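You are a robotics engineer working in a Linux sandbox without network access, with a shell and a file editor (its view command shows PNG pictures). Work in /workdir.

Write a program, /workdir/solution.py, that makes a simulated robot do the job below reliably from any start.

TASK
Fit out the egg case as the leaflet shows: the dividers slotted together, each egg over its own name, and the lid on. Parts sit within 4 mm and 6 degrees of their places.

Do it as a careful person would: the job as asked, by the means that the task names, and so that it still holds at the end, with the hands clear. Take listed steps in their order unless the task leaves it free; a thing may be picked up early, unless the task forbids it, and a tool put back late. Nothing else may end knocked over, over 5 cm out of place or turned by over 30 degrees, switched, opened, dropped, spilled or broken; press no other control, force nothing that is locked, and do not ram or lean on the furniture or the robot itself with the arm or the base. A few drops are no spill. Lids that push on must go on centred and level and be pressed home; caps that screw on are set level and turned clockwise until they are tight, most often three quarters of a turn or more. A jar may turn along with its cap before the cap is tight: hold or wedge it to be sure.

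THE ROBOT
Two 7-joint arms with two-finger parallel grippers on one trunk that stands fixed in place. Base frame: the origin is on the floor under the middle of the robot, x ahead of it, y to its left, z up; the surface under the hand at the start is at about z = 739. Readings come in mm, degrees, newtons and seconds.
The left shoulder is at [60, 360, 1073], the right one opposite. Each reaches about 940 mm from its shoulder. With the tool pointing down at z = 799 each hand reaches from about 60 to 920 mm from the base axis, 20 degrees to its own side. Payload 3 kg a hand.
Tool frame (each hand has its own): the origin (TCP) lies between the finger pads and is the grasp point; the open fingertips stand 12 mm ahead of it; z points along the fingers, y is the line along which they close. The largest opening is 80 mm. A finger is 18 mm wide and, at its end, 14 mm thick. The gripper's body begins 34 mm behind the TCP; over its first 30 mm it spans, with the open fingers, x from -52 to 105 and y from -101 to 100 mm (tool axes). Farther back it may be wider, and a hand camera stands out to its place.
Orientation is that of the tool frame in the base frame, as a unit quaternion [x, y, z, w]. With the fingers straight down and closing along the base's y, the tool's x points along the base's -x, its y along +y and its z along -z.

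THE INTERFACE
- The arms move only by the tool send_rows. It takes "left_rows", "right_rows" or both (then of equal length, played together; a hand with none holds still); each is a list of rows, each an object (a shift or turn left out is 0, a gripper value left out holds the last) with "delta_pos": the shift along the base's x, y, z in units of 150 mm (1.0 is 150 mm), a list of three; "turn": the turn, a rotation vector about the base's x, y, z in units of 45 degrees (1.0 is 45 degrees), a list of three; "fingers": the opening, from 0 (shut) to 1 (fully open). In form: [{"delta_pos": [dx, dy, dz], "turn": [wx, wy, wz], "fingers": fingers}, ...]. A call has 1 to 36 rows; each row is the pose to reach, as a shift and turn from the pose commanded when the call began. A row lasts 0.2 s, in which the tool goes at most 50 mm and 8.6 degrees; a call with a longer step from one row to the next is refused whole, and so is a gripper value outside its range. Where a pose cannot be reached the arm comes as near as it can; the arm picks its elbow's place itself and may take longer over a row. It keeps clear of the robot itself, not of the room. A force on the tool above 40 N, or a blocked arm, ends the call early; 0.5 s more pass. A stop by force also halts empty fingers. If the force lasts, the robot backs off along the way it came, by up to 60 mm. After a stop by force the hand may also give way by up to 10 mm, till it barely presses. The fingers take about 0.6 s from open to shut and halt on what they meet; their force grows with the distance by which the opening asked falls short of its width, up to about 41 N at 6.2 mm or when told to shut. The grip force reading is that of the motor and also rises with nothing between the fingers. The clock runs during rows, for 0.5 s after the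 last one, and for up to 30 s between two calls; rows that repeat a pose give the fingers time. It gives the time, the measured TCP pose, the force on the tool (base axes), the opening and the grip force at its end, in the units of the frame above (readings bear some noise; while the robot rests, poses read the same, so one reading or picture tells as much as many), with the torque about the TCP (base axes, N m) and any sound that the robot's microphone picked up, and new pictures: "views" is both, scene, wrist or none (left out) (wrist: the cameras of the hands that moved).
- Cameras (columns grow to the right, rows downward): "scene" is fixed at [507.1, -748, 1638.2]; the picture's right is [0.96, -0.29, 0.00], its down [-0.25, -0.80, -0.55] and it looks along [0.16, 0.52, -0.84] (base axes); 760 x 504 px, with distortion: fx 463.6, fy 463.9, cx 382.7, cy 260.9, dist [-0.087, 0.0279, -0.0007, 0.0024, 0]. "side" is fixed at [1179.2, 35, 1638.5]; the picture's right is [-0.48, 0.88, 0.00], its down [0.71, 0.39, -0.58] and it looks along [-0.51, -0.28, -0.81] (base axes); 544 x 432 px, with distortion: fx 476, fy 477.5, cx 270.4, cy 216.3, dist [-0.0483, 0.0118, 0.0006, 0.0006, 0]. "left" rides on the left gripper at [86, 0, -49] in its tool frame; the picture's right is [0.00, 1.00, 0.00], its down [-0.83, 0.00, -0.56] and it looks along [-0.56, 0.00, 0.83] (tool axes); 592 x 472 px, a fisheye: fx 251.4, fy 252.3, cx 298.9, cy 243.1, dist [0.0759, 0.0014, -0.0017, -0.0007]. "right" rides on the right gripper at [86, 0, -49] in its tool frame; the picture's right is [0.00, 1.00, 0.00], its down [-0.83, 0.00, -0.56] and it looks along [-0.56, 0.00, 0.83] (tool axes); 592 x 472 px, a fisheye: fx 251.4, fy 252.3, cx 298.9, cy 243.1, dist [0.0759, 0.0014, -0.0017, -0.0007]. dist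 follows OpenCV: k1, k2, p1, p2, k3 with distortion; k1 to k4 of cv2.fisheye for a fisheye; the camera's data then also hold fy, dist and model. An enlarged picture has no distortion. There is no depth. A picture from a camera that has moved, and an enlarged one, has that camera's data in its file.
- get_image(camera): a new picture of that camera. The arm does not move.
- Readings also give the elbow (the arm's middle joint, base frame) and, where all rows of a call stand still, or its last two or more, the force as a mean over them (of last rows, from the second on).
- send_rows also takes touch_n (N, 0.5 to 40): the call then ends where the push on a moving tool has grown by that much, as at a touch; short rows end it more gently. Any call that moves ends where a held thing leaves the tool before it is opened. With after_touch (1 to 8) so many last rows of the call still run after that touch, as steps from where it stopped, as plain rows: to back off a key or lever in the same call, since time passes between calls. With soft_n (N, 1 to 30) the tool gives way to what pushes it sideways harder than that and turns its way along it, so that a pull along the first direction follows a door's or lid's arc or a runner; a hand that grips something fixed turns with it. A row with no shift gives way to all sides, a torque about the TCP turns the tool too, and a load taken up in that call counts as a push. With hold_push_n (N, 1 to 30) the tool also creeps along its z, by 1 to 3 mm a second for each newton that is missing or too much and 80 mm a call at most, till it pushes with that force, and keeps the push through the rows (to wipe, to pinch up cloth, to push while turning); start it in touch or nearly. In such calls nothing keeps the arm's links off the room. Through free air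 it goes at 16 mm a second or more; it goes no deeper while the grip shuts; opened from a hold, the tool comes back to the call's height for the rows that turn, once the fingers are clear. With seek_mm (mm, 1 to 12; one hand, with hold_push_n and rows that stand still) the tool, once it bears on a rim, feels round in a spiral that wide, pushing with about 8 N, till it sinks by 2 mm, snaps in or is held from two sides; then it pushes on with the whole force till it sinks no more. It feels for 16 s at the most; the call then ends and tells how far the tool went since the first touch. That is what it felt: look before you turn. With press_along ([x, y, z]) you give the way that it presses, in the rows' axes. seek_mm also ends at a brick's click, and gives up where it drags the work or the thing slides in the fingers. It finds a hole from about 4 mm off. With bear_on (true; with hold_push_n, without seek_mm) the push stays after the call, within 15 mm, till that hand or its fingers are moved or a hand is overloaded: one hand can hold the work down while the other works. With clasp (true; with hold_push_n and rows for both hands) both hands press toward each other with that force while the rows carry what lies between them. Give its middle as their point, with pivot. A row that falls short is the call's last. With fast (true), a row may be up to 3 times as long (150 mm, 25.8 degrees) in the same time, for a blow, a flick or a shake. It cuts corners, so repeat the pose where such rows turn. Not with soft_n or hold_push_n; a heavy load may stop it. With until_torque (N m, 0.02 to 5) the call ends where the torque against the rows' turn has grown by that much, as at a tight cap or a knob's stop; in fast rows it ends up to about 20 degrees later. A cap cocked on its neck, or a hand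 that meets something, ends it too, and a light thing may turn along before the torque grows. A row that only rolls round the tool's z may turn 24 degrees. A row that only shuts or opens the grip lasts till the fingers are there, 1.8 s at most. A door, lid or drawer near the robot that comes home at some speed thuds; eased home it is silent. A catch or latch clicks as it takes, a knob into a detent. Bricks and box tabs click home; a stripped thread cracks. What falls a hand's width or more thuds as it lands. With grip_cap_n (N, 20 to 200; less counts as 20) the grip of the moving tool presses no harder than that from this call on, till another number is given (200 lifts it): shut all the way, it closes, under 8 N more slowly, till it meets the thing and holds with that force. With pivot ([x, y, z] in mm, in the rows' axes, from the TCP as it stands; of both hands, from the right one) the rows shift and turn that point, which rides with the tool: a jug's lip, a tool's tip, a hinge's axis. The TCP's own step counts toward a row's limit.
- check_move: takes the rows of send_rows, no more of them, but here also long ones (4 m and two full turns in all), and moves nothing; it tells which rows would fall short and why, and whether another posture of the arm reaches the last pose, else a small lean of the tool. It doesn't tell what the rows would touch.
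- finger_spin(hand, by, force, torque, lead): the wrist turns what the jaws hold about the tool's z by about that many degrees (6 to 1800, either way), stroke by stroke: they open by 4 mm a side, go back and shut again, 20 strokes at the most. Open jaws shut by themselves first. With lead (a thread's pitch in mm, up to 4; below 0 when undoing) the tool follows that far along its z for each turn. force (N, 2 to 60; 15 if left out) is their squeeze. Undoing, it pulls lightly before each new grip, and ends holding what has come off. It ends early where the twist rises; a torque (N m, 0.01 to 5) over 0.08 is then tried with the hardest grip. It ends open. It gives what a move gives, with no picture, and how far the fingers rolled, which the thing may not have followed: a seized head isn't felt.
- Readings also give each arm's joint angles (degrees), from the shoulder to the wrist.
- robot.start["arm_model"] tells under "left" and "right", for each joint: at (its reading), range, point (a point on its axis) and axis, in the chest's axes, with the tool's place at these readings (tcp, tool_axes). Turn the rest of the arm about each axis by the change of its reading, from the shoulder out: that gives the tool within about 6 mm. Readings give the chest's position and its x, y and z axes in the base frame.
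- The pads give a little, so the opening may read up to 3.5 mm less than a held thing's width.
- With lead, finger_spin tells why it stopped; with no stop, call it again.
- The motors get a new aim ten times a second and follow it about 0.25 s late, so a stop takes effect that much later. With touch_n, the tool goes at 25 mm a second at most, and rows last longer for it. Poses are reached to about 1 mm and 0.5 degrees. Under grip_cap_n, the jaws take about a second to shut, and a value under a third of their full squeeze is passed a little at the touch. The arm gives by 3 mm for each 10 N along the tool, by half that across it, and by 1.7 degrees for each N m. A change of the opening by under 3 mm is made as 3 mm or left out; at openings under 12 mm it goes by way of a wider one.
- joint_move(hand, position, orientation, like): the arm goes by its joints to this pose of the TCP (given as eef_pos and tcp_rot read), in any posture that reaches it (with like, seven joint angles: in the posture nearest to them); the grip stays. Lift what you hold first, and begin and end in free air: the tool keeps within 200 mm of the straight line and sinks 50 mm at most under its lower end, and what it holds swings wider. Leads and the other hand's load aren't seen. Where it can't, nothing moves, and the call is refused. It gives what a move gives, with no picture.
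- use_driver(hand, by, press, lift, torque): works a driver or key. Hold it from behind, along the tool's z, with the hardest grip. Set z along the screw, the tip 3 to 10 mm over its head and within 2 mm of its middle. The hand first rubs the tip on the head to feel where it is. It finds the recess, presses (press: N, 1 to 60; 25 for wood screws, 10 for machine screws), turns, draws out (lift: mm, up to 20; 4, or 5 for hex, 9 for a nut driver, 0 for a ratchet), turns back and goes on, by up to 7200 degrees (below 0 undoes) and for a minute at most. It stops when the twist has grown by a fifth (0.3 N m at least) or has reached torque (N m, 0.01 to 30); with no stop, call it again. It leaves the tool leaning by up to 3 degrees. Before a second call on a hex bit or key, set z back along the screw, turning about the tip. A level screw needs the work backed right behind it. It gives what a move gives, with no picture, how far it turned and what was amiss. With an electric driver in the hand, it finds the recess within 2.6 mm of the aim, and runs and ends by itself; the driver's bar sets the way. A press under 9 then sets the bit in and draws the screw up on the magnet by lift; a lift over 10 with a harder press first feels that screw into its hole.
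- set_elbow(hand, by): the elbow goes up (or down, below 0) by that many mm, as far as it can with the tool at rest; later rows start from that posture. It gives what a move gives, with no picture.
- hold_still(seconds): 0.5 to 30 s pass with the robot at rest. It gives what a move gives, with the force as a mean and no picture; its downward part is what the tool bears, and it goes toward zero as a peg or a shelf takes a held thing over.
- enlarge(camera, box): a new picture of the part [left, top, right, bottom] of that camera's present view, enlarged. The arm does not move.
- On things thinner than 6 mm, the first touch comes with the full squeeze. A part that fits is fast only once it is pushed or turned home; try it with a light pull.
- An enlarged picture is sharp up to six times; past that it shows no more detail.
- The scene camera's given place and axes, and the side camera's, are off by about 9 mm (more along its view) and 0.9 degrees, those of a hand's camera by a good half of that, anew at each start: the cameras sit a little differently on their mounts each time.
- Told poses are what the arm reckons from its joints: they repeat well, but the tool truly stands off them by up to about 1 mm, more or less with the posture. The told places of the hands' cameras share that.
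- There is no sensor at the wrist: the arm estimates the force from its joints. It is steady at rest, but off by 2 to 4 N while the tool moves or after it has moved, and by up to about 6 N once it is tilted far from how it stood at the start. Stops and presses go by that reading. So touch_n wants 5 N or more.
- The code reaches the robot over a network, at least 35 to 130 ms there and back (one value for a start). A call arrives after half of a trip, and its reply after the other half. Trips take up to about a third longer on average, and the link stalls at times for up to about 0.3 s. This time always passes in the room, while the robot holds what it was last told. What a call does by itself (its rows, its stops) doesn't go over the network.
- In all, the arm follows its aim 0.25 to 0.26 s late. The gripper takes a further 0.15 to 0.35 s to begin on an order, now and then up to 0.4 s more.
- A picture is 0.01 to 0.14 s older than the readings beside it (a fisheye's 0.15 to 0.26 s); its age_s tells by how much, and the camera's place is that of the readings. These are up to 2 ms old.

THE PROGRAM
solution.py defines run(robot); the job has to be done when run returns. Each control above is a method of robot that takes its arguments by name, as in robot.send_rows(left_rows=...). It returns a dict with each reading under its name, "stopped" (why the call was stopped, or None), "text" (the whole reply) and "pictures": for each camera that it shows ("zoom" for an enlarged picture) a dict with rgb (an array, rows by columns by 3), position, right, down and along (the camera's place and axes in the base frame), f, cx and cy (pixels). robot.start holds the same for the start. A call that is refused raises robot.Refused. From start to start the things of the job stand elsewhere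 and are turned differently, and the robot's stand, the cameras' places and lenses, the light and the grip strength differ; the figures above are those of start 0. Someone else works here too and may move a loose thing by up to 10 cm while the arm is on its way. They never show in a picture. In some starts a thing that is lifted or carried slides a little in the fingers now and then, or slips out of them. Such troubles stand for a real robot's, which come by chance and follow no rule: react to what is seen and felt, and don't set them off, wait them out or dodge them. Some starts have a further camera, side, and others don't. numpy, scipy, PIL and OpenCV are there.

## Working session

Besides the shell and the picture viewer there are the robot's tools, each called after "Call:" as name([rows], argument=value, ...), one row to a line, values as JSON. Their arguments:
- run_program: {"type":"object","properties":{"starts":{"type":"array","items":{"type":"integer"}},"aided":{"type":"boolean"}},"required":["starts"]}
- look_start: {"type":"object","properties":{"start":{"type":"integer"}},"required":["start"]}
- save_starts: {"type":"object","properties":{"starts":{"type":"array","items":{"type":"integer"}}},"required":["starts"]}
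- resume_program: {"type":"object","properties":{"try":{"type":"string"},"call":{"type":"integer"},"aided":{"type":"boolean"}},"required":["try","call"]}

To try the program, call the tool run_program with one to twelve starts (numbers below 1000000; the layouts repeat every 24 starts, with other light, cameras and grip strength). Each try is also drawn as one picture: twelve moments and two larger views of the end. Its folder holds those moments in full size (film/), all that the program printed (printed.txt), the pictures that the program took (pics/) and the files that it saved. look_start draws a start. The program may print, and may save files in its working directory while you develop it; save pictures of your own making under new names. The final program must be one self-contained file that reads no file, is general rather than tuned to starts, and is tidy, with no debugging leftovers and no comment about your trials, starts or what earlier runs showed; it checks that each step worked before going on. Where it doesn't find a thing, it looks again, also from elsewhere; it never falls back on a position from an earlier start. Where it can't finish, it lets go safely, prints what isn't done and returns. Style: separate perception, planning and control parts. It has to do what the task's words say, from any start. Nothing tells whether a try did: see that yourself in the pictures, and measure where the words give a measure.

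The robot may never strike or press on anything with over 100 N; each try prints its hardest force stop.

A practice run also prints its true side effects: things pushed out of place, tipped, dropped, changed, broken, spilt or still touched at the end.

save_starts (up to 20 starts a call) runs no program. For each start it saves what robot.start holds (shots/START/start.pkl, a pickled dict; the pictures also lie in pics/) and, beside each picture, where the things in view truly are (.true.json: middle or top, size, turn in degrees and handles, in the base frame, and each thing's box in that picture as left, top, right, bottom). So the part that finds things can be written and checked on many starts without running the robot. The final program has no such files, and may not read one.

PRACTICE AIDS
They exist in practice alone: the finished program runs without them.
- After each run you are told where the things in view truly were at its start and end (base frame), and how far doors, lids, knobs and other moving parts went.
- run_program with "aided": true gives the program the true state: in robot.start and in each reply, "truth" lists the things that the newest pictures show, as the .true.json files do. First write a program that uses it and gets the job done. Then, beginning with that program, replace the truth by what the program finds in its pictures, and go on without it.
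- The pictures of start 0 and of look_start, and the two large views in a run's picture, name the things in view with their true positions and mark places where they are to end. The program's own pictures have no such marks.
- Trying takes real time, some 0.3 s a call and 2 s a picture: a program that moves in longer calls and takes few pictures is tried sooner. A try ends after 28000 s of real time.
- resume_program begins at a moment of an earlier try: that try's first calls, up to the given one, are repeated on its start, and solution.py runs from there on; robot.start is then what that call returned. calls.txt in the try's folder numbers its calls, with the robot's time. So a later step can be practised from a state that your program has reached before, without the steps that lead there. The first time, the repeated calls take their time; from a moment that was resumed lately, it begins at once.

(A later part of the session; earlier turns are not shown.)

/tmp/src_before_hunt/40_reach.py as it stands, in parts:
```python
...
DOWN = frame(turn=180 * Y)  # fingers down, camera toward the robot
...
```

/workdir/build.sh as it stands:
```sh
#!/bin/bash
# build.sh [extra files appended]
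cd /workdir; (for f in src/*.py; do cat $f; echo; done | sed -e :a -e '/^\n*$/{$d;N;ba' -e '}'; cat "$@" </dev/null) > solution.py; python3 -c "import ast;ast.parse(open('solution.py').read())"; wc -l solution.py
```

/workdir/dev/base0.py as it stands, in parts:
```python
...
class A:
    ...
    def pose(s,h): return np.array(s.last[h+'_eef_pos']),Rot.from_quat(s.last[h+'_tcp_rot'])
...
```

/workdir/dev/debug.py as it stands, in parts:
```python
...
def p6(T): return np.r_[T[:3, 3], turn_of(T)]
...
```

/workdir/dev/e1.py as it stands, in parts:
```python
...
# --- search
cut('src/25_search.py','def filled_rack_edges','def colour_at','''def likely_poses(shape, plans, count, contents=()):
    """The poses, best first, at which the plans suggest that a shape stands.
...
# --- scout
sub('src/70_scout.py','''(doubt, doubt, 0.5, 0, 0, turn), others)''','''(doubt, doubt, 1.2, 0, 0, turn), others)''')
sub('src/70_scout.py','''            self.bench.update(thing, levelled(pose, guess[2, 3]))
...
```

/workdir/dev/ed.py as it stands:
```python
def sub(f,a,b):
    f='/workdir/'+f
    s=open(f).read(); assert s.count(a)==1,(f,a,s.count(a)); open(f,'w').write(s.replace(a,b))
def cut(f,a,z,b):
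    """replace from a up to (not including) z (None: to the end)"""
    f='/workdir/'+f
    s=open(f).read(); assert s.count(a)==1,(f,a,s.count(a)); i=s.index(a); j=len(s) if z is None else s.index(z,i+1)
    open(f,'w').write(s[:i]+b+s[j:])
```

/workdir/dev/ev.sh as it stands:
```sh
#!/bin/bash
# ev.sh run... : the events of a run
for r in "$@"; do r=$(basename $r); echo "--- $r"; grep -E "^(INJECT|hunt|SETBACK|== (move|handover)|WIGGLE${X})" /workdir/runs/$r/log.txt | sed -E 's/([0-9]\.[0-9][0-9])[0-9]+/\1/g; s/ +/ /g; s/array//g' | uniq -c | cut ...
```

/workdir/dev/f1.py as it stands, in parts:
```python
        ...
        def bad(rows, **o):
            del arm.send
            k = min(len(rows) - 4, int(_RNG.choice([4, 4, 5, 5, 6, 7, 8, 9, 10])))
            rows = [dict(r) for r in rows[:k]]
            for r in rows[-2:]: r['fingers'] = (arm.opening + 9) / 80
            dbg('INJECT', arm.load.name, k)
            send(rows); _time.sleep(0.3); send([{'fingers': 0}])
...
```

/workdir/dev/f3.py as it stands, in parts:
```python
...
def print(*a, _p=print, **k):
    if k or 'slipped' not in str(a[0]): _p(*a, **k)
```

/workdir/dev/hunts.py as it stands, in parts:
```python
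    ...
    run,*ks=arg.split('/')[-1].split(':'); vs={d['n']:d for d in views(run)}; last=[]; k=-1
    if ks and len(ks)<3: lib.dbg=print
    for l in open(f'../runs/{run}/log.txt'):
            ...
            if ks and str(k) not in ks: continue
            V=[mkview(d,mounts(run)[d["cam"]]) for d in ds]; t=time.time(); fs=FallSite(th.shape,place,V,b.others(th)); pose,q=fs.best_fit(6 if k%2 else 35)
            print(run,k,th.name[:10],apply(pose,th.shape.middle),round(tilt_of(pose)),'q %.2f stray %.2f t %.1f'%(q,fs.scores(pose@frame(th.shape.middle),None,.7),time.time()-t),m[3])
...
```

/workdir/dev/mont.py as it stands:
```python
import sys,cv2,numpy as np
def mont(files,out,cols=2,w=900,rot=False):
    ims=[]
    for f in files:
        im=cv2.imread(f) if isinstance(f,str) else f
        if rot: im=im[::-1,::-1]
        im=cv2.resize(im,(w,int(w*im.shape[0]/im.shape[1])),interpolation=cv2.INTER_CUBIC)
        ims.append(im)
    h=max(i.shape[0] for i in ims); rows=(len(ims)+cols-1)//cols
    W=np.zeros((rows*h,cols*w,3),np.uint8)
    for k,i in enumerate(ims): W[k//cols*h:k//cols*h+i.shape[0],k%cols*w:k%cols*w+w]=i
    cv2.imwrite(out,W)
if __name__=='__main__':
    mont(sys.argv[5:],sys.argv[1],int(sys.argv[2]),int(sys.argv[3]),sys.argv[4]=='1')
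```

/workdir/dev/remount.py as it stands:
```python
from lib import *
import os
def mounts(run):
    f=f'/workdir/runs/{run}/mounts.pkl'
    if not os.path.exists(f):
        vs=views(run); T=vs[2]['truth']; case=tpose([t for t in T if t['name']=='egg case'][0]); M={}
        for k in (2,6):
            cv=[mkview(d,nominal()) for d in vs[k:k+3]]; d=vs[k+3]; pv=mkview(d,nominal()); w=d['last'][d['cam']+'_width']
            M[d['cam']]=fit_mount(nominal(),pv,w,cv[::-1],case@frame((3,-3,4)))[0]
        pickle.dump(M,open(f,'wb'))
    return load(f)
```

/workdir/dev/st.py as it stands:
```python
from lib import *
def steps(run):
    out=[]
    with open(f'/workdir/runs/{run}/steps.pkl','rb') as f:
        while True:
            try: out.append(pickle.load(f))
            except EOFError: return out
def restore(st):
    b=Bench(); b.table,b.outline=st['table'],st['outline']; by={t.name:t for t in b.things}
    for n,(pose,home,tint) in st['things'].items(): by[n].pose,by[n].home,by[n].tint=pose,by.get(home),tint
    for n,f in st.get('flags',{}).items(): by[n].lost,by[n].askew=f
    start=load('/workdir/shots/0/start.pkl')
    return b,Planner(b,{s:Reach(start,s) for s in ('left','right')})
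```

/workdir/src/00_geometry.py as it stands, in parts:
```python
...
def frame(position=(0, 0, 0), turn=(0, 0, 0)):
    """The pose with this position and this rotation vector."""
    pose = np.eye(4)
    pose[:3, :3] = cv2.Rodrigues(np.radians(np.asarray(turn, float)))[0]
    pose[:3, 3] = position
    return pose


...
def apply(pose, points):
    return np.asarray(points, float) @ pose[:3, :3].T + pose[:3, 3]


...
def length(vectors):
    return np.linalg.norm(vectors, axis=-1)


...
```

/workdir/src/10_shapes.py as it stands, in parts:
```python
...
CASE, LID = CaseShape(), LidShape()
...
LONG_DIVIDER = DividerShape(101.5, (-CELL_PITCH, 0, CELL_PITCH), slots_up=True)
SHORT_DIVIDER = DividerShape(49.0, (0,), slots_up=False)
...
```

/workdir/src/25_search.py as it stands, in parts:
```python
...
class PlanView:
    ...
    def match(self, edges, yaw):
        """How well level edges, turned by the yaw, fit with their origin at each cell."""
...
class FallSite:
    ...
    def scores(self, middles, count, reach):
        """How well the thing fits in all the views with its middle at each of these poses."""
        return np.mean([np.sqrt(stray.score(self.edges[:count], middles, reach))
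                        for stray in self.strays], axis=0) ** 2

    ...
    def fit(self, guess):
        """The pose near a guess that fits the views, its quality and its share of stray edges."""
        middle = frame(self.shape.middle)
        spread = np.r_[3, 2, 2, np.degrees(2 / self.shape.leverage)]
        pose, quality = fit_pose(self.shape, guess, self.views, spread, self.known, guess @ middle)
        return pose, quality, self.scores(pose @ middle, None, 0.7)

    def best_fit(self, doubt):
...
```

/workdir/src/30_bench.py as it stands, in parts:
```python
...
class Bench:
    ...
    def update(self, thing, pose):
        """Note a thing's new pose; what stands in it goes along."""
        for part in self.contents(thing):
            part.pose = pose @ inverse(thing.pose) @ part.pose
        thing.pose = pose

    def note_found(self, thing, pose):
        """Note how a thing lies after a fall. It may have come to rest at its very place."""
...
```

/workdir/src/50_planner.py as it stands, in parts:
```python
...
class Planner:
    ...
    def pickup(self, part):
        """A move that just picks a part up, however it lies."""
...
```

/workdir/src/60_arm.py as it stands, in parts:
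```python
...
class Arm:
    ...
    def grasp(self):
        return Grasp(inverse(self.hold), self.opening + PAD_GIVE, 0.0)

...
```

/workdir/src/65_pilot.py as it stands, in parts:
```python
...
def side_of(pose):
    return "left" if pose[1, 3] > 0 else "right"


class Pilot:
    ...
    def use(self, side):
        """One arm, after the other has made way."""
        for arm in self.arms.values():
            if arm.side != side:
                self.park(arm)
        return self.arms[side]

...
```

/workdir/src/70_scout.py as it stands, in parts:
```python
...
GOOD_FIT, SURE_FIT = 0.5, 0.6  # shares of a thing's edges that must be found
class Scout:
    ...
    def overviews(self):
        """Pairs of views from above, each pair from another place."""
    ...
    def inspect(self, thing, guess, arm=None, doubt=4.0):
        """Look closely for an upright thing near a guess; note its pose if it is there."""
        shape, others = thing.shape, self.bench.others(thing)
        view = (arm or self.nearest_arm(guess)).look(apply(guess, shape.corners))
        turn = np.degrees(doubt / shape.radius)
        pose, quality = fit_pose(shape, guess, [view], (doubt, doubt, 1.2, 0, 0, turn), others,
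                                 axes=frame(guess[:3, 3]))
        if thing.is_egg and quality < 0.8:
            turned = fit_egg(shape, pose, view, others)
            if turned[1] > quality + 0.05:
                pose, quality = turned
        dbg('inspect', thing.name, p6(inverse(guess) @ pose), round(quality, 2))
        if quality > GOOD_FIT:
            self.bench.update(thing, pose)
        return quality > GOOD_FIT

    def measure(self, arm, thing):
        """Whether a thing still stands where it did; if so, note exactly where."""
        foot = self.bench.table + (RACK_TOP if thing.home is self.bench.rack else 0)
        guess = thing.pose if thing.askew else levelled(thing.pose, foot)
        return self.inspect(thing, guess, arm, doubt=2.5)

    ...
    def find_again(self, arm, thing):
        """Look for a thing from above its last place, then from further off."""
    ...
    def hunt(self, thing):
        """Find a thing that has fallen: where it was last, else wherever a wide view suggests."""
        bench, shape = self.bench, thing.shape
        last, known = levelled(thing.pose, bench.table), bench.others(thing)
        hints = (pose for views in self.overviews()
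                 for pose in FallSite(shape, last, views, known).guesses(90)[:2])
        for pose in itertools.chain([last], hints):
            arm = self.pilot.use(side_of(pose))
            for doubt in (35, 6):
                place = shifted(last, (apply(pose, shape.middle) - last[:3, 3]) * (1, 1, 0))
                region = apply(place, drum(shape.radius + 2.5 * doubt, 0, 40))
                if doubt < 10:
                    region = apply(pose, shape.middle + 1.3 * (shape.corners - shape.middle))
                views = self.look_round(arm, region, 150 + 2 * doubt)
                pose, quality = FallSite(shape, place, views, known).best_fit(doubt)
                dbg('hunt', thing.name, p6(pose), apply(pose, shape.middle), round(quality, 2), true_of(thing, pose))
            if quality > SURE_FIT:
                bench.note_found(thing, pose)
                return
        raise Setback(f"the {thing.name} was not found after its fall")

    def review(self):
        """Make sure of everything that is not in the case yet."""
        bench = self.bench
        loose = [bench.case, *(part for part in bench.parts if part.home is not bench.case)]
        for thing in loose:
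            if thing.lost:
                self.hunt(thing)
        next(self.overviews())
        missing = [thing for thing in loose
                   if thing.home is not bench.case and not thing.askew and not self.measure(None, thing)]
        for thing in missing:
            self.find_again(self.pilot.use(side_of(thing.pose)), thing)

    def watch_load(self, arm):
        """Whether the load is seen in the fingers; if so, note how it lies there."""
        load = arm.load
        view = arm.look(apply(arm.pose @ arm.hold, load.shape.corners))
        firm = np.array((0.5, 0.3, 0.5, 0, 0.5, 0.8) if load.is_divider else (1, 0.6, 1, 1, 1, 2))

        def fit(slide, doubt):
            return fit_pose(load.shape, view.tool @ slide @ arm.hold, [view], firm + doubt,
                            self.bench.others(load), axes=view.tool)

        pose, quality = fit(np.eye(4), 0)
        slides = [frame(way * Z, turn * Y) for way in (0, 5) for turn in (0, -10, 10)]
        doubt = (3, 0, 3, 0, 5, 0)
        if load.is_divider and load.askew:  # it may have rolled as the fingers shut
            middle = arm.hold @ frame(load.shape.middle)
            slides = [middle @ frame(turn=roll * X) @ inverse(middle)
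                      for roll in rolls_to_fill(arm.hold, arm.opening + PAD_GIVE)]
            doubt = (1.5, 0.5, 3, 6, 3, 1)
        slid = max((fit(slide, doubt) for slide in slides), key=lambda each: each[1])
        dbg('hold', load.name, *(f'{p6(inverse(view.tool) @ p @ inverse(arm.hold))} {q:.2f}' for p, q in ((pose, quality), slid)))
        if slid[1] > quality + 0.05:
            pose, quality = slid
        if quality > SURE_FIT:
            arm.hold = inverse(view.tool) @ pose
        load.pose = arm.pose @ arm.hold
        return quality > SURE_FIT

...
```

```bash
cd /workdir; for r in 102 103 97; do W=160 dev/ev.sh runs/022_start$r | grep -v "True \[" | cut -c1-150 | tail -32; done
```

```text
  1 == move RESULT long divider True
  1 INJECT middle short divider 4
  1 SETBACK the middle short divider slipped out of the fingers 
  1 hunt middle short divider [ 736.67 -146.41 748.95 96.92 -62.4 -43.23] [ 726.44 -151.02 744.69] 0.79 ('TRUE', [727.0, -152.0, 745.0], -66.0, 113)
  1 hunt middle short divider [ 736.64 -146.49 749.31 98.6 -63.64 -42.2 ] [ 726.56 -151.03 744.64] 0.82 ('TRUE', [727.0, -152.0, 745.0], -66.0, 113)
  1 == move left short divider right False [ 13.5 0. 20. 0. -0. 180. ] [ 803.93 -276.93 730.21 0. 0. 173.69] 4.0 1.68
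  1 == move middle short divider right False [-12. 6.89 9.08 0. 150.04 99.43] [ 736.64 -146.49 749.31 98.6 -63.64 -42.2 ] 23.66 10.4
  1 == handover (([ 38. , 0. , 20. , 23.49, -0. , 178.46]), ([520. , 0. , 940.21, 25.05, 84.13, 155.35]))
  1 == move RESULT middle short divider True
  1 INJECT left short divider 5
  1 SETBACK the left short divider slipped out of the fingers 
  1 hunt left short divider [ 805.81 -275.54 730.32 -0.37 -1.42 173.58] [ 805.75 -275.73 742.31] 0.84 ('TRUE', [806.0, -276.0, 742.0], 174.0, 0)
  1 hunt left short divider [ 805.87 -275.72 730.19 -0.02 -0. 173.6 ] [ 805.87 -275.72 742.19] 0.87 ('TRUE', [806.0, -276.0, 742.0], 174.0, 0)
  1 WIGGLE
  1 == move RESULT left short divider True
  1 INJECT right short divider 5
  1 SETBACK the right short divider slipped out of the fingers 
  1 hunt right short divider [ 614.92 -173.93 725.15 69.74 -60.28 -57.44] [ 603.23 -176.59 725.75] 0.37 ('TRUE', [629.0, 90.0, 750.0], -166.0, 2)
  1 hunt right short divider [ 651.73 -155.53 721.64 12.76 -35. -70.11] [ 645.14 -153.62 731.48] 0.38 ('TRUE', [629.0, 90.0, 750.0], -166.0, 2)
  1 hunt right short divider [ 660.84 -323.69 667.86 -12.87 -43.48 -78.77] [ 656.6 -316.94 676.82] 0.44 ('TRUE', [629.0, 90.0, 750.0], -166.0, 2)
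  1 hunt right short divider [ 652.96 -334.75 699.44 -45.75 36.81 -70.94] [ 662.51 -332.63 706.39] 0.44 ('TRUE', [629.0, 90.0, 750.0], -166.0, 2)
  1 hunt right short divider [ 647.38 -329.42 729.3 -135.08 108.48 -8.85] [ 649.18 -329.12 717.44] 0.43 ('TRUE', [629.0, 90.0, 750.0], -166.0, 2)
  1 hunt right short divider [ 638.22 -325.64 721.96 -62.89 51.08 -63.69] [ 649.56 -323.02 724.87] 0.25 ('TRUE', [629.0, 90.0, 750.0], -166.0, 2)
  1 hunt right short divider [563.85 60.67 704.18 -1.2 0.27 -77.57] [564.03 60.82 716.18] 0.47 ('TRUE', [629.0, 90.0, 750.0], -166.0, 2)
  1 hunt right short divider [604.51 74.5 722.81 -2.82 -2.67 -78.25] [604.46 75.25 734.79] 0.45 ('TRUE', [629.0, 90.0, 750.0], -166.0, 2)
  1 hunt right short divider [565.14 53.81 705.12 0.45 -0.37 -77.4 ] [565.02 53.78 717.12] 0.47 ('TRUE', [629.0, 90.0, 750.0], -166.0, 2)
  1 hunt right short divider [ 604.45 75.13 741.49 140.07 -111.05 4.71] [604.79 74.54 729.51] 0.49 ('TRUE', [629.0, 90.0, 750.0], -166.0, 2)
  1 hunt right short divider [ 975.19 -135.42 715.4 34.39 -27.12 -73.65] [ 967.57 -137.2 724.5 ] 0.85 ('TRUE', [629.0, 90.0, 750.0], -166.0, 2)
  1 hunt right short divider [ 975.93 -132.18 718.47 42. -32.87 -71.8 ] [ 967.04 -134.31 726.24] 0.69 ('TRUE', [629.0, 90.0, 750.0], -166.0, 2)
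  1 SETBACK no hand can bring the right short divider to its place 
  1 == move RESULT right short divider False
  1 hunt FAILED ('TRUE', [629.0, 90.0, 750.0], -166.0, 2)
  1 hunt middle short divider [ 752.6 -217.98 750.64 -65.6 73.76 -77.03] [ 764.48 -219.7 750.88] 0.67 ('TRUE', [766.0, -220.0, 751.0], -98.0, 90)
  1 hunt middle short divider [ 752.62 -217.27 751.84 -65.62 75.25 -74.76] [ 764.51 -218.9 751.77] 0.57 ('TRUE', [766.0, -220.0, 751.0], -98.0, 90)
  1 hunt middle short divider [ 752.58 -217.7 751.41 -65.3 74.61 -75.32] [ 764.47 -219.33 751.49] 0.67 ('TRUE', [766.0, -220.0, 751.0], -98.0, 90)
  1 hunt middle short divider [ 752.43 -218.2 751.04 -67.2 74.29 -76.37] [ 764.32 -219.83 751. ] 0.6 ('TRUE', [766.0, -220.0, 751.0], -98.0, 90)
  1 hunt middle short divider [568.38 35.83 715.76 6.79 -5.84 -82.72] [566.69 35.6 727.64] 0.36 ('TRUE', [659.0, -217.0, 761.0], -96.0, 0)
  1 hunt middle short divider [579.82 48.56 739.38 107.58 -95.49 -36.83] [571.8 47.56 730.52] 0.28 ('TRUE', [659.0, -217.0, 761.0], -96.0, 0)
  1 hunt middle short divider [568.43 29.27 716.77 6.3 -5.13 -82.62] [566.9 29.01 728.67] 0.35 ('TRUE', [659.0, -217.0, 761.0], -96.0, 0)
  1 hunt middle short divider [559.3 42.56 718.18 -12.66 10.91 -82.57] [562.43 42.98 729.76] 0.3 ('TRUE', [659.0, -217.0, 761.0], -96.0, 0)
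  1 hunt middle short divider [ 752.34 -219.04 751.17 -66.04 73.78 -76.6 ] [ 764.23 -220.68 751.33] 0.65 ('TRUE', [766.0, -220.0, 751.0], -98.0, 90)
  1 hunt middle short divider [ 752.71 -217.41 751.61 -65.88 75.1 -74.97] [ 764.6 -219.02 751.54] 0.6 ('TRUE', [766.0, -220.0, 751.0], -98.0, 90)
  1 hunt middle short divider [ 752.44 -217.71 751.61 -65.32 74.83 -75.05] [ 764.33 -219.33 751.65] 0.63 ('TRUE', [766.0, -220.0, 751.0], -98.0, 90)
  1 hunt middle short divider [ 752.34 -218.15 751.57 -66.5 75.02 -75.42] [ 764.22 -219.79 751.47] 0.57 ('TRUE', [766.0, -220.0, 751.0], -98.0, 90)
  1 SETBACK the middle short divider was not found after its fall 
  1 hunt middle short divider [ 752.44 -218.11 751.57 -65.69 74.28 -76.15] [ 764.32 -219.78 751.69] 0.64 ('TRUE', [766.0, -220.0, 751.0], -98.0, 90)
  1 hunt middle short divider [ 752.53 -218.35 749.78 -65.11 74.64 -75.23] [ 764.42 -219.98 749.87] 0.63 ('TRUE', [766.0, -220.0, 751.0], -98.0, 90)
  1 == move middle short divider right False [ 12. -11.91 12.09 -0. 126.79 -127.77] [ 752.53 -218.35 749.78 -65.11 74.64 -75.23] 24.03 10.4
  1 == handover (([-38., 0., 20., 0., -15., 0.]), ([520. , 0. , 950.02, -41.76, 21.8 , -25.03]))
  1 WIGGLE
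  1 == move RESULT middle short divider True
  1 INJECT left short divider 5
  1 SETBACK the left short divider slipped out of the fingers 
  1 hunt left short divider [ 701.71 -220.97 750.67 -1.42 2.21 -95.02] [ 702.18 -221.09 762.66] 0.58 ('TRUE', [704.0, -223.0, 761.0], -95.0, 0)
  1 hunt left short divider [ 702.52 -221.99 749.47 -0.11 0.01 -95.15] [ 702.54 -221.98 761.47] 0.64 ('TRUE', [704.0, -223.0, 761.0], -95.0, 0)
  1 == move left short divider right False [ 13.5 0. 20. 0. -0. 180. ] [ 702.52 -221.99 749.47 -0.11 0.01 -95.15] 4.0 1.68
  1 == move RESULT left short divider True
  1 INJECT right short divider 8
  1 SETBACK the right short divider slipped out of the fingers 
  1 hunt right short divider [ 686.11 -196.87 759.3 -46.74 94.94 -82.93] [ 696.54 -202.77 758.66] 0.67 ('TRUE', [698.0, -202.0, 758.0], -120.0, 94)
  1 hunt right short divider [ 686.64 -196.48 759.42 -46.78 95.31 -82.8 ] [ 697.05 -202.41 758.72] 0.63 ('TRUE', [698.0, -202.0, 758.0], -120.0, 94)
  1 == move right short divider right False [ -12. -11.27 11.33 -0. 131. -123.45] [ 686.64 -196.48 759.42 -46.78 95.31 -82.8 ] 24.19 10.4
  1 == handover (([38., 0., 20., 0., 15., 0.]), ([520. , 0. , 950.02, -48.37, -6.18, -13.35]))
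  1 == move RESULT right short divider True
--- 022_start97
  1 == move case left False [-52. -54.5 53. 0. -0. 0. ] [ 759.62 51.18 735.56 -0. -0. -101.62] 9.0 3.76
  1 == move case left False [ 0. -54.5 53. 0. -0. 0. ] [ 724.21 52.04 735.56 -0. -0. -128.51] 9.0 2.72
  1 INJECT long divider 5
  1 SETBACK the long divider slipped out of the fingers 
  1 hunt long divider [ 783.94 -181.34 743.95 8.91 -6.8 -77.3 ] [ 781.84 -181.86 755.75] 0.79 ('TRUE', [780.0, -183.0, 756.0], -78.0, 0)
  1 hunt long divider [ 785.54 -181.31 745.03 12.23 -9.35 -77.07] [ 782.68 -182.02 756.66] 0.71 ('TRUE', [780.0, -183.0, 756.0], -78.0, 0)
  1 == move long divider right False [ 0. 0. 20. 0. -0. 180.] [ 785.54 -181.31 745.03 12.23 -9.35 -77.07] 4.0 0.0
  1 == move RESULT long divider True
  1 SETBACK the middle short divider was not as it had been 
  1 INJECT middle short divider 5
  1 SETBACK the middle short divider slipped out of the fingers 
  1 hunt middle short divider [ 737.94 -185.69 746.82 75.26 -59.13 -59.41] [ 726.27 -188.49 746.83] 0.84 ('TRUE', [727.0, -189.0, 746.0], -77.0, 90)
  1 hunt middle short divider [ 738.03 -185.8 746.55 75.44 -59.41 -59.32] [ 726.36 -188.58 746.49] 0.83 ('TRUE', [727.0, -189.0, 746.0], -77.0, 90)
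  1 == move left short divider right False [-13.5 0. 20. 0. -0. 180. ] [607.93 138.71 735.56 0. 0. -76.7 ] 4.0 1.68
  1 == move middle short divider right False [ 12. 12.94 11.93 0. 127.6 126.96] [ 738.03 -185.8 746.55 75.44 -59.41 -59.32] 24.02 14.4
  1 == handover (([-38., 0., 20., 0., -15., 0.]), ([ 520. , 0. , 945.56, 29.55, -56.49, -142.45]))
  1 == move RESULT middle short divider True
  1 INJECT left short divider 10
  1 SETBACK the left short divider slipped out of the fingers 
  1 hunt left short divider [ 762.22 97.21 745.45 23.52 -22.99 -120.94] [757. 98.72 756.14] 0.74 ('TRUE', [716.0, 111.0, 780.0], -78.0, 67)
  1 hunt left short divider [ 753.16 101.2 765.9 82.78 -159.1 -4.82] [752.75 101.72 753.92] 0.68 ('TRUE', [716.0, 111.0, 780.0], -78.0, 67)
  1 SETBACK no hand can bring the left short divider to its place 
  1 == move RESULT left short divider False
  1 hunt FAILED ('TRUE', [716.0, 111.0, 780.0], -78.0, 67)
  1 INJECT right short divider 7
  1 SETBACK the right short divider slipped out of the fingers 
  1 hunt right short divider [ 667.96 -116.1 746.26 -71.55 63.47 -64.17] [ 679.86 -114.61 746.46] 0.84 ('TRUE', [680.0, -115.0, 746.0], -83.0, 90)
  1 hunt right short divider [ 667.91 -115.98 746.59 -72.27 63.88 -64.05] [ 679.82 -114.49 746.64] 0.82 ('TRUE', [680.0, -115.0, 746.0], -83.0, 90)
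  1 == move right short divider right False [ -25. -11.95 12.05 -0. 127.02 -127.54] [ 667.91 -115.98 746.59 -72.27 63.88 -64.05] 24.01 10.83
  1 == handover (([27.14, 0. , 20. , 0. , 15. , 0. ]), ([520. , 0. , 945.56, -46.51, -6.15, -12.72]))
  1 == move RESULT right short divider True
```

```bash
cd /workdir/dev && cat > t35.py <<'E'
from st import *
import re
good=[];bad=[]
for run in sys.argv[1:]:
    run=run.split('/')[-1]; table=steps(run)[0][1]['table']; k=0
    for l in open(f'../runs/{run}/log.txt'):
        if m:=re.match(r"hunt ([a-z ]+) \[(.*)\] \[(.*?)\] ([0-9.]+) \('TRUE', (\[.*\])",l):
            p=np.array(m[2].split(),float); sh=LONG_DIVIDER if 'long' in m[1] else SHORT_DIVIDER if 'short' in m[1] else LID
            low=apply(frame(p[:3],p[3:]),sh.corners)[:,2].min()-table; err=length(np.array(m[3].split(),float)-eval(m[5]))
            (good if err<6 else bad).append((k%2,float(m[4]),low,err)); k+=1
good=np.array(good);bad=np.array(bad)
for k in (0,1):
    g=good[good[:,0]==k]; print(np.sort(g[:,1])[:14],np.sort(g[:,2])[:4],g[:,3].mean(),g[:,3].max())
print(bad[np.argsort(-bad[:,1])][:12].T)
E
python3 t35.py ../runs/022_start{96,97,98,99,101,102,103}; grep -A6 "INJECT right" ../runs/022_start102/log.txt | cut -c1-220
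```

```text
[0.58 0.63 0.64 0.65 0.67 0.67 0.67 0.73 0.74 0.74 0.74 0.75 0.75 0.75] [-0.45 -0.44 -0.39 -0.09] 1.2901862223164635 3.1844936803203114
[0.57 0.57 0.6  0.6  0.63 0.63 0.64 0.65 0.66 0.67 0.69 0.69 0.71 0.71] [-0.04 -0.04 -0.    0.06] 1.1404902380868402 2.9288905749446617
[[  0.     0.     1.     1.     1.     0.     0.     1.     0.     1.     0.     1.  ]
 [  0.85   0.74   0.69   0.68   0.49   0.47   0.47   0.45   0.44   0.44   0.43   0.38]
 [-16.29   2.35 -13.55   5.5  -15.37 -26.5  -25.12 -10.46 -92.46 -32.54 -25.34 -25.08]
 [408.53  49.   406.39  46.01  35.28  78.84  80.54  32.42 414.39 426.19 420.87 244.86]]
INJECT right short divider 5
#284 558.8 r 5  [670.5, -169.9, 819.9] F [-2.0, -1.0, 0.1] w 12.2 q [1, 37, 16, 106, -15, 38, -79]  heard: thud
#285 560.3 r 1  [670.5, -170.0, 819.9] F [-2.2, -1.1, 0.1] w 0.0 q [1, 37, 16, 106, -15, 38, -79] 
SETBACK the right short divider slipped out of the fingers 
#286 561.6 r 1  [670.5, -170.0, 819.9] F [-2.1, -1.2, 0.0] w 8.0 q [1, 37, 16, 106, -15, 38, -79] 
#287 563.8 r 7  [669.5, -169.7, 864.9] F [-1.1, -2.6, -1.4] w 8.0 q [0, 32, 17, 107, -14, 42, -80] 
   off [-0.88  0.34  0.  ] [ 0. -0.  0.]
```

View /workdir/runs/022_start102/film.png

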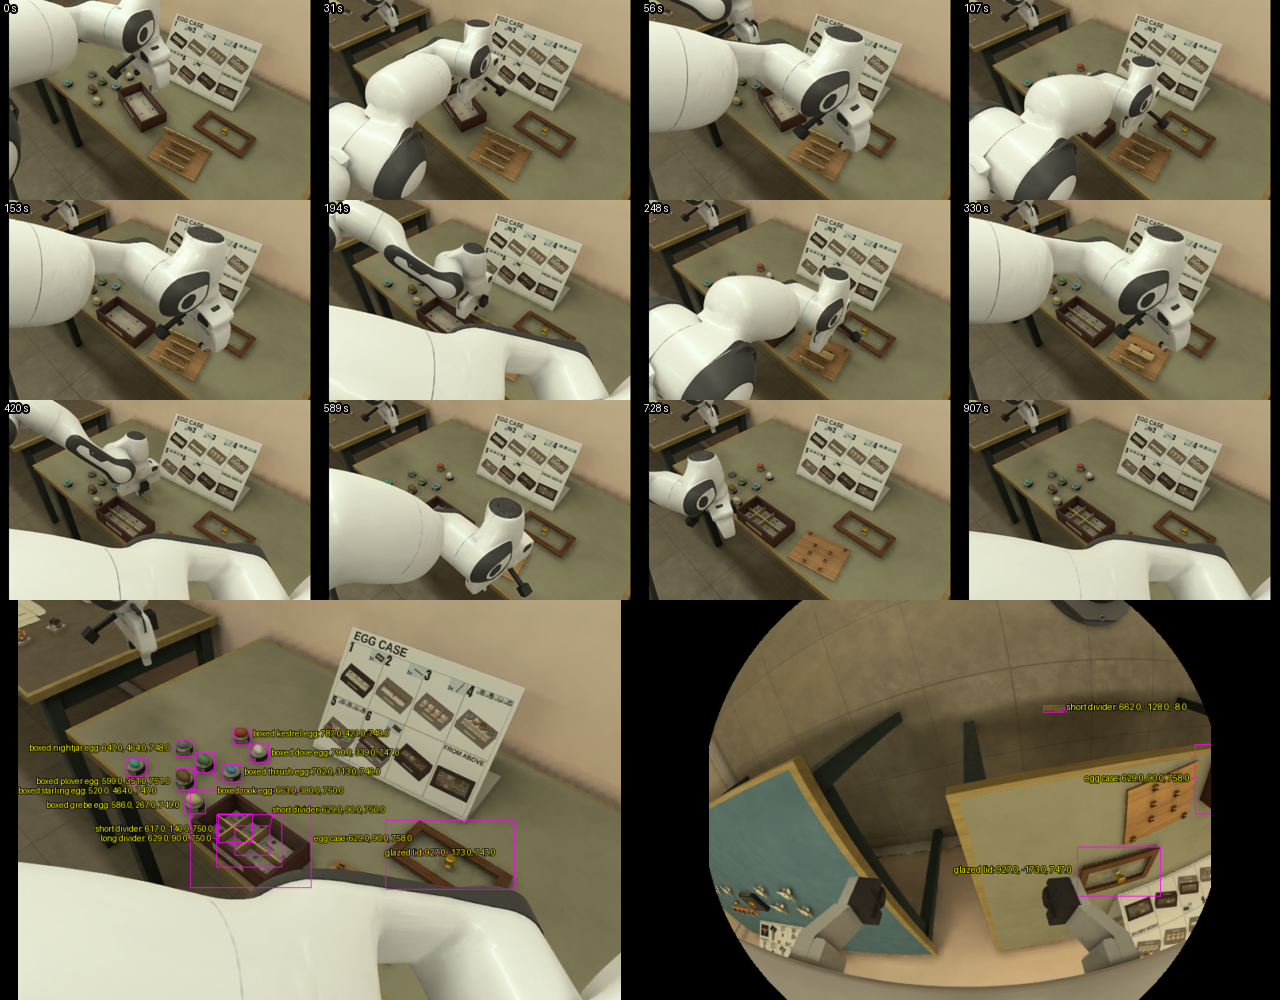

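```bash
cd /workdir/dev && python3 - <<'E'
from ed import *
sub('src/25_search.py',"""        return pose, quality, self.scores(pose @ middle, None, 0.7)
""","""        if apply(pose, self.shape.corners)[:, 2].min() < self.place[2, 3] - 3:
            return pose, 0.0, 0.0  # nothing lies in the table
        return pose, quality, self.scores(pose @ middle, None, 0.7)
""")
sub('src/70_scout.py',"""            if quality > SURE_FIT:
                bench.note_found""","""            if quality > GOOD_FIT:
                bench.note_found""")
E
sed -i 's/if ks and len(ks)<3: lib.dbg=print/pass/' hunts.py; python3 hunts.py 022_start97:4
```

```text
022_start97 4 left short [751.88 104.51 772.29] 50 q 0.62 stray 0.42 t 5.8 ('TRUE', [716.0, 111.0, 780.0], -78.0, 67)
```

View /workdir/pics/a.png

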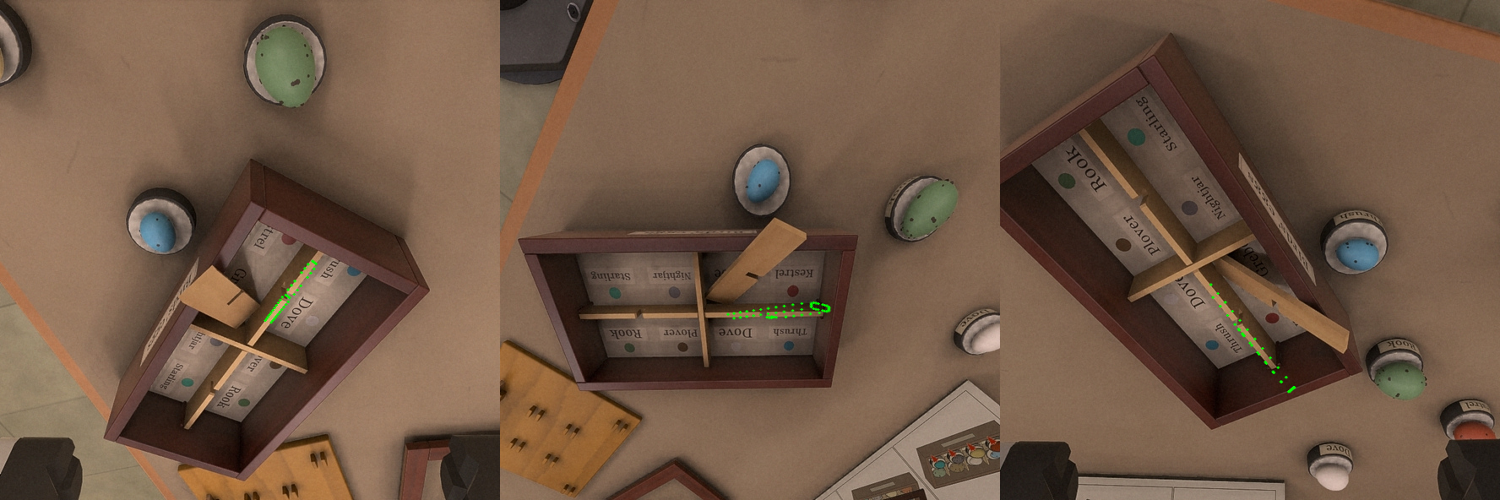

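```bash
cd /workdir/dev && sed 's/t=time.time(); fs=/cp,cq=fit_pose(CASE,b.case.pose,V,(5,5,0,0,0,3)); print(p6(inverse(b.case.pose)@cp),cq); [setattr(x,"home",b.case) for x in b.dividers[:2]]; b.update(b.case,cp); t=time.time(); fs=/' hunts.py > hunts2.py; cat >> hunts2.py <<'E'
from st import *
b2,P=restore(st); b2.update(b2.case,cp); part=b2.dividers[2]; b2.note_found(part,pose); m=P.pickup(part); print(m and (m.side,p6(m.grasp.tool),p6(pose@m.grasp.tool@DOWN)))
E
python3 hunts2.py 022_start97:4
```

```text
[-2.99 -6.31  0.    0.    0.    2.86] 0.7358374860573501
022_start97 4 left short [715.05 111.32 779.13] 67 q 0.74 stray 0.41 t 5.4 ('TRUE', [716.0, 111.0, 780.0], -78.0, 67)
('left', array([-38.84,   5.49,  15.13,  -6.08, 149.57, -86.89]), array([709.51, 137.64, 807.86,  20.18,  24.88, -76.23]))
```

```bash
cd /workdir/dev && python3 - <<'E'
from ed import *
cut('src/70_scout.py',"""        for thing in loose:
            if thing.lost:""","    def watch_load",'''        next(self.overviews())
        unsure = [thing for thing in loose
                  if thing.lost or not (thing.askew or self.measure(None, thing))]
        for thing in sorted(unsure, key=lambda thing: thing is not bench.lid):  # it hides others
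            if thing.lost:
                self.hunt(thing)
            else:
                self.find_again(self.pilot.use(side_of(thing.pose)), thing)

''')
E
cd ..; ./build.sh dev/debug.py; cat dev/score.py
```

```text
2348 solution.py
# aided runs: worst true errors at the last picture, and what the log tells
from lib import *
import sys,re
for run in sys.argv[1:]:
    run=run.split('/')[-1]; vs=views(run); log=open(f'../runs/{run}/log.txt').read(); msg=''
    T=vs[-1]['truth']
    if T:
        c=[t for t in T if t['name']=='egg case']; errs=[]
        for t in T if c else ():
            p=apply(inverse(tpose(c[0])),t['centre']); p[2]=t['foot_top_z'][0]-c[0]['foot_top_z'][0]; yaw=t['yaw']-c[0]['yaw']; n=t['name']
            if 'boxed' in n: n=n.split()[1]; s=CELLS[list(EGG_SIZES).index(n)]; yaw=wrapped(yaw)
            elif n=='long divider': s=8*Z; yaw=wrapped(2*yaw)/2
            elif n=='short divider': s=np.array((np.clip(np.rint(p[0]/52),-1,1)*52,0,8)); yaw=wrapped(2*yaw-180)/2
            elif 'lid' in n: s=49*Z; yaw=wrapped(yaw)
            else: continue
            errs.append((length(p-s),np.hypot(yaw,t['tilt']),n))
        if errs:
            a=max(errs); b=max(errs,key=lambda e:e[1])
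            msg=f"{'OK ' if len(errs)==13 and a[0]<4 and b[1]<6 else 'BAD'} {a[0]:.1f}mm({a[2][:6]}) {b[1]:.0f}deg({b[2][:6]})"
    slides=[]
    for m in re.finditer(r'hold ([a-z ]+) \[([^]]*)\] ([0-9.]+) \[([^]]*)\] ([0-9.]+)',log):
        if float(m[5])>float(m[3])+.05: v=np.array(m[4].split(),float); slides.append(f'{m[1][:4]}({v[0]:.0f},{v[2]:.0f},{v[4]:.0f})')
    print(run,msg,'wiggles',log.count('WIGGLE'),'slides',*slides,'|','; '.join(re.findall(r'SETBACK the (.*)',log)))
```

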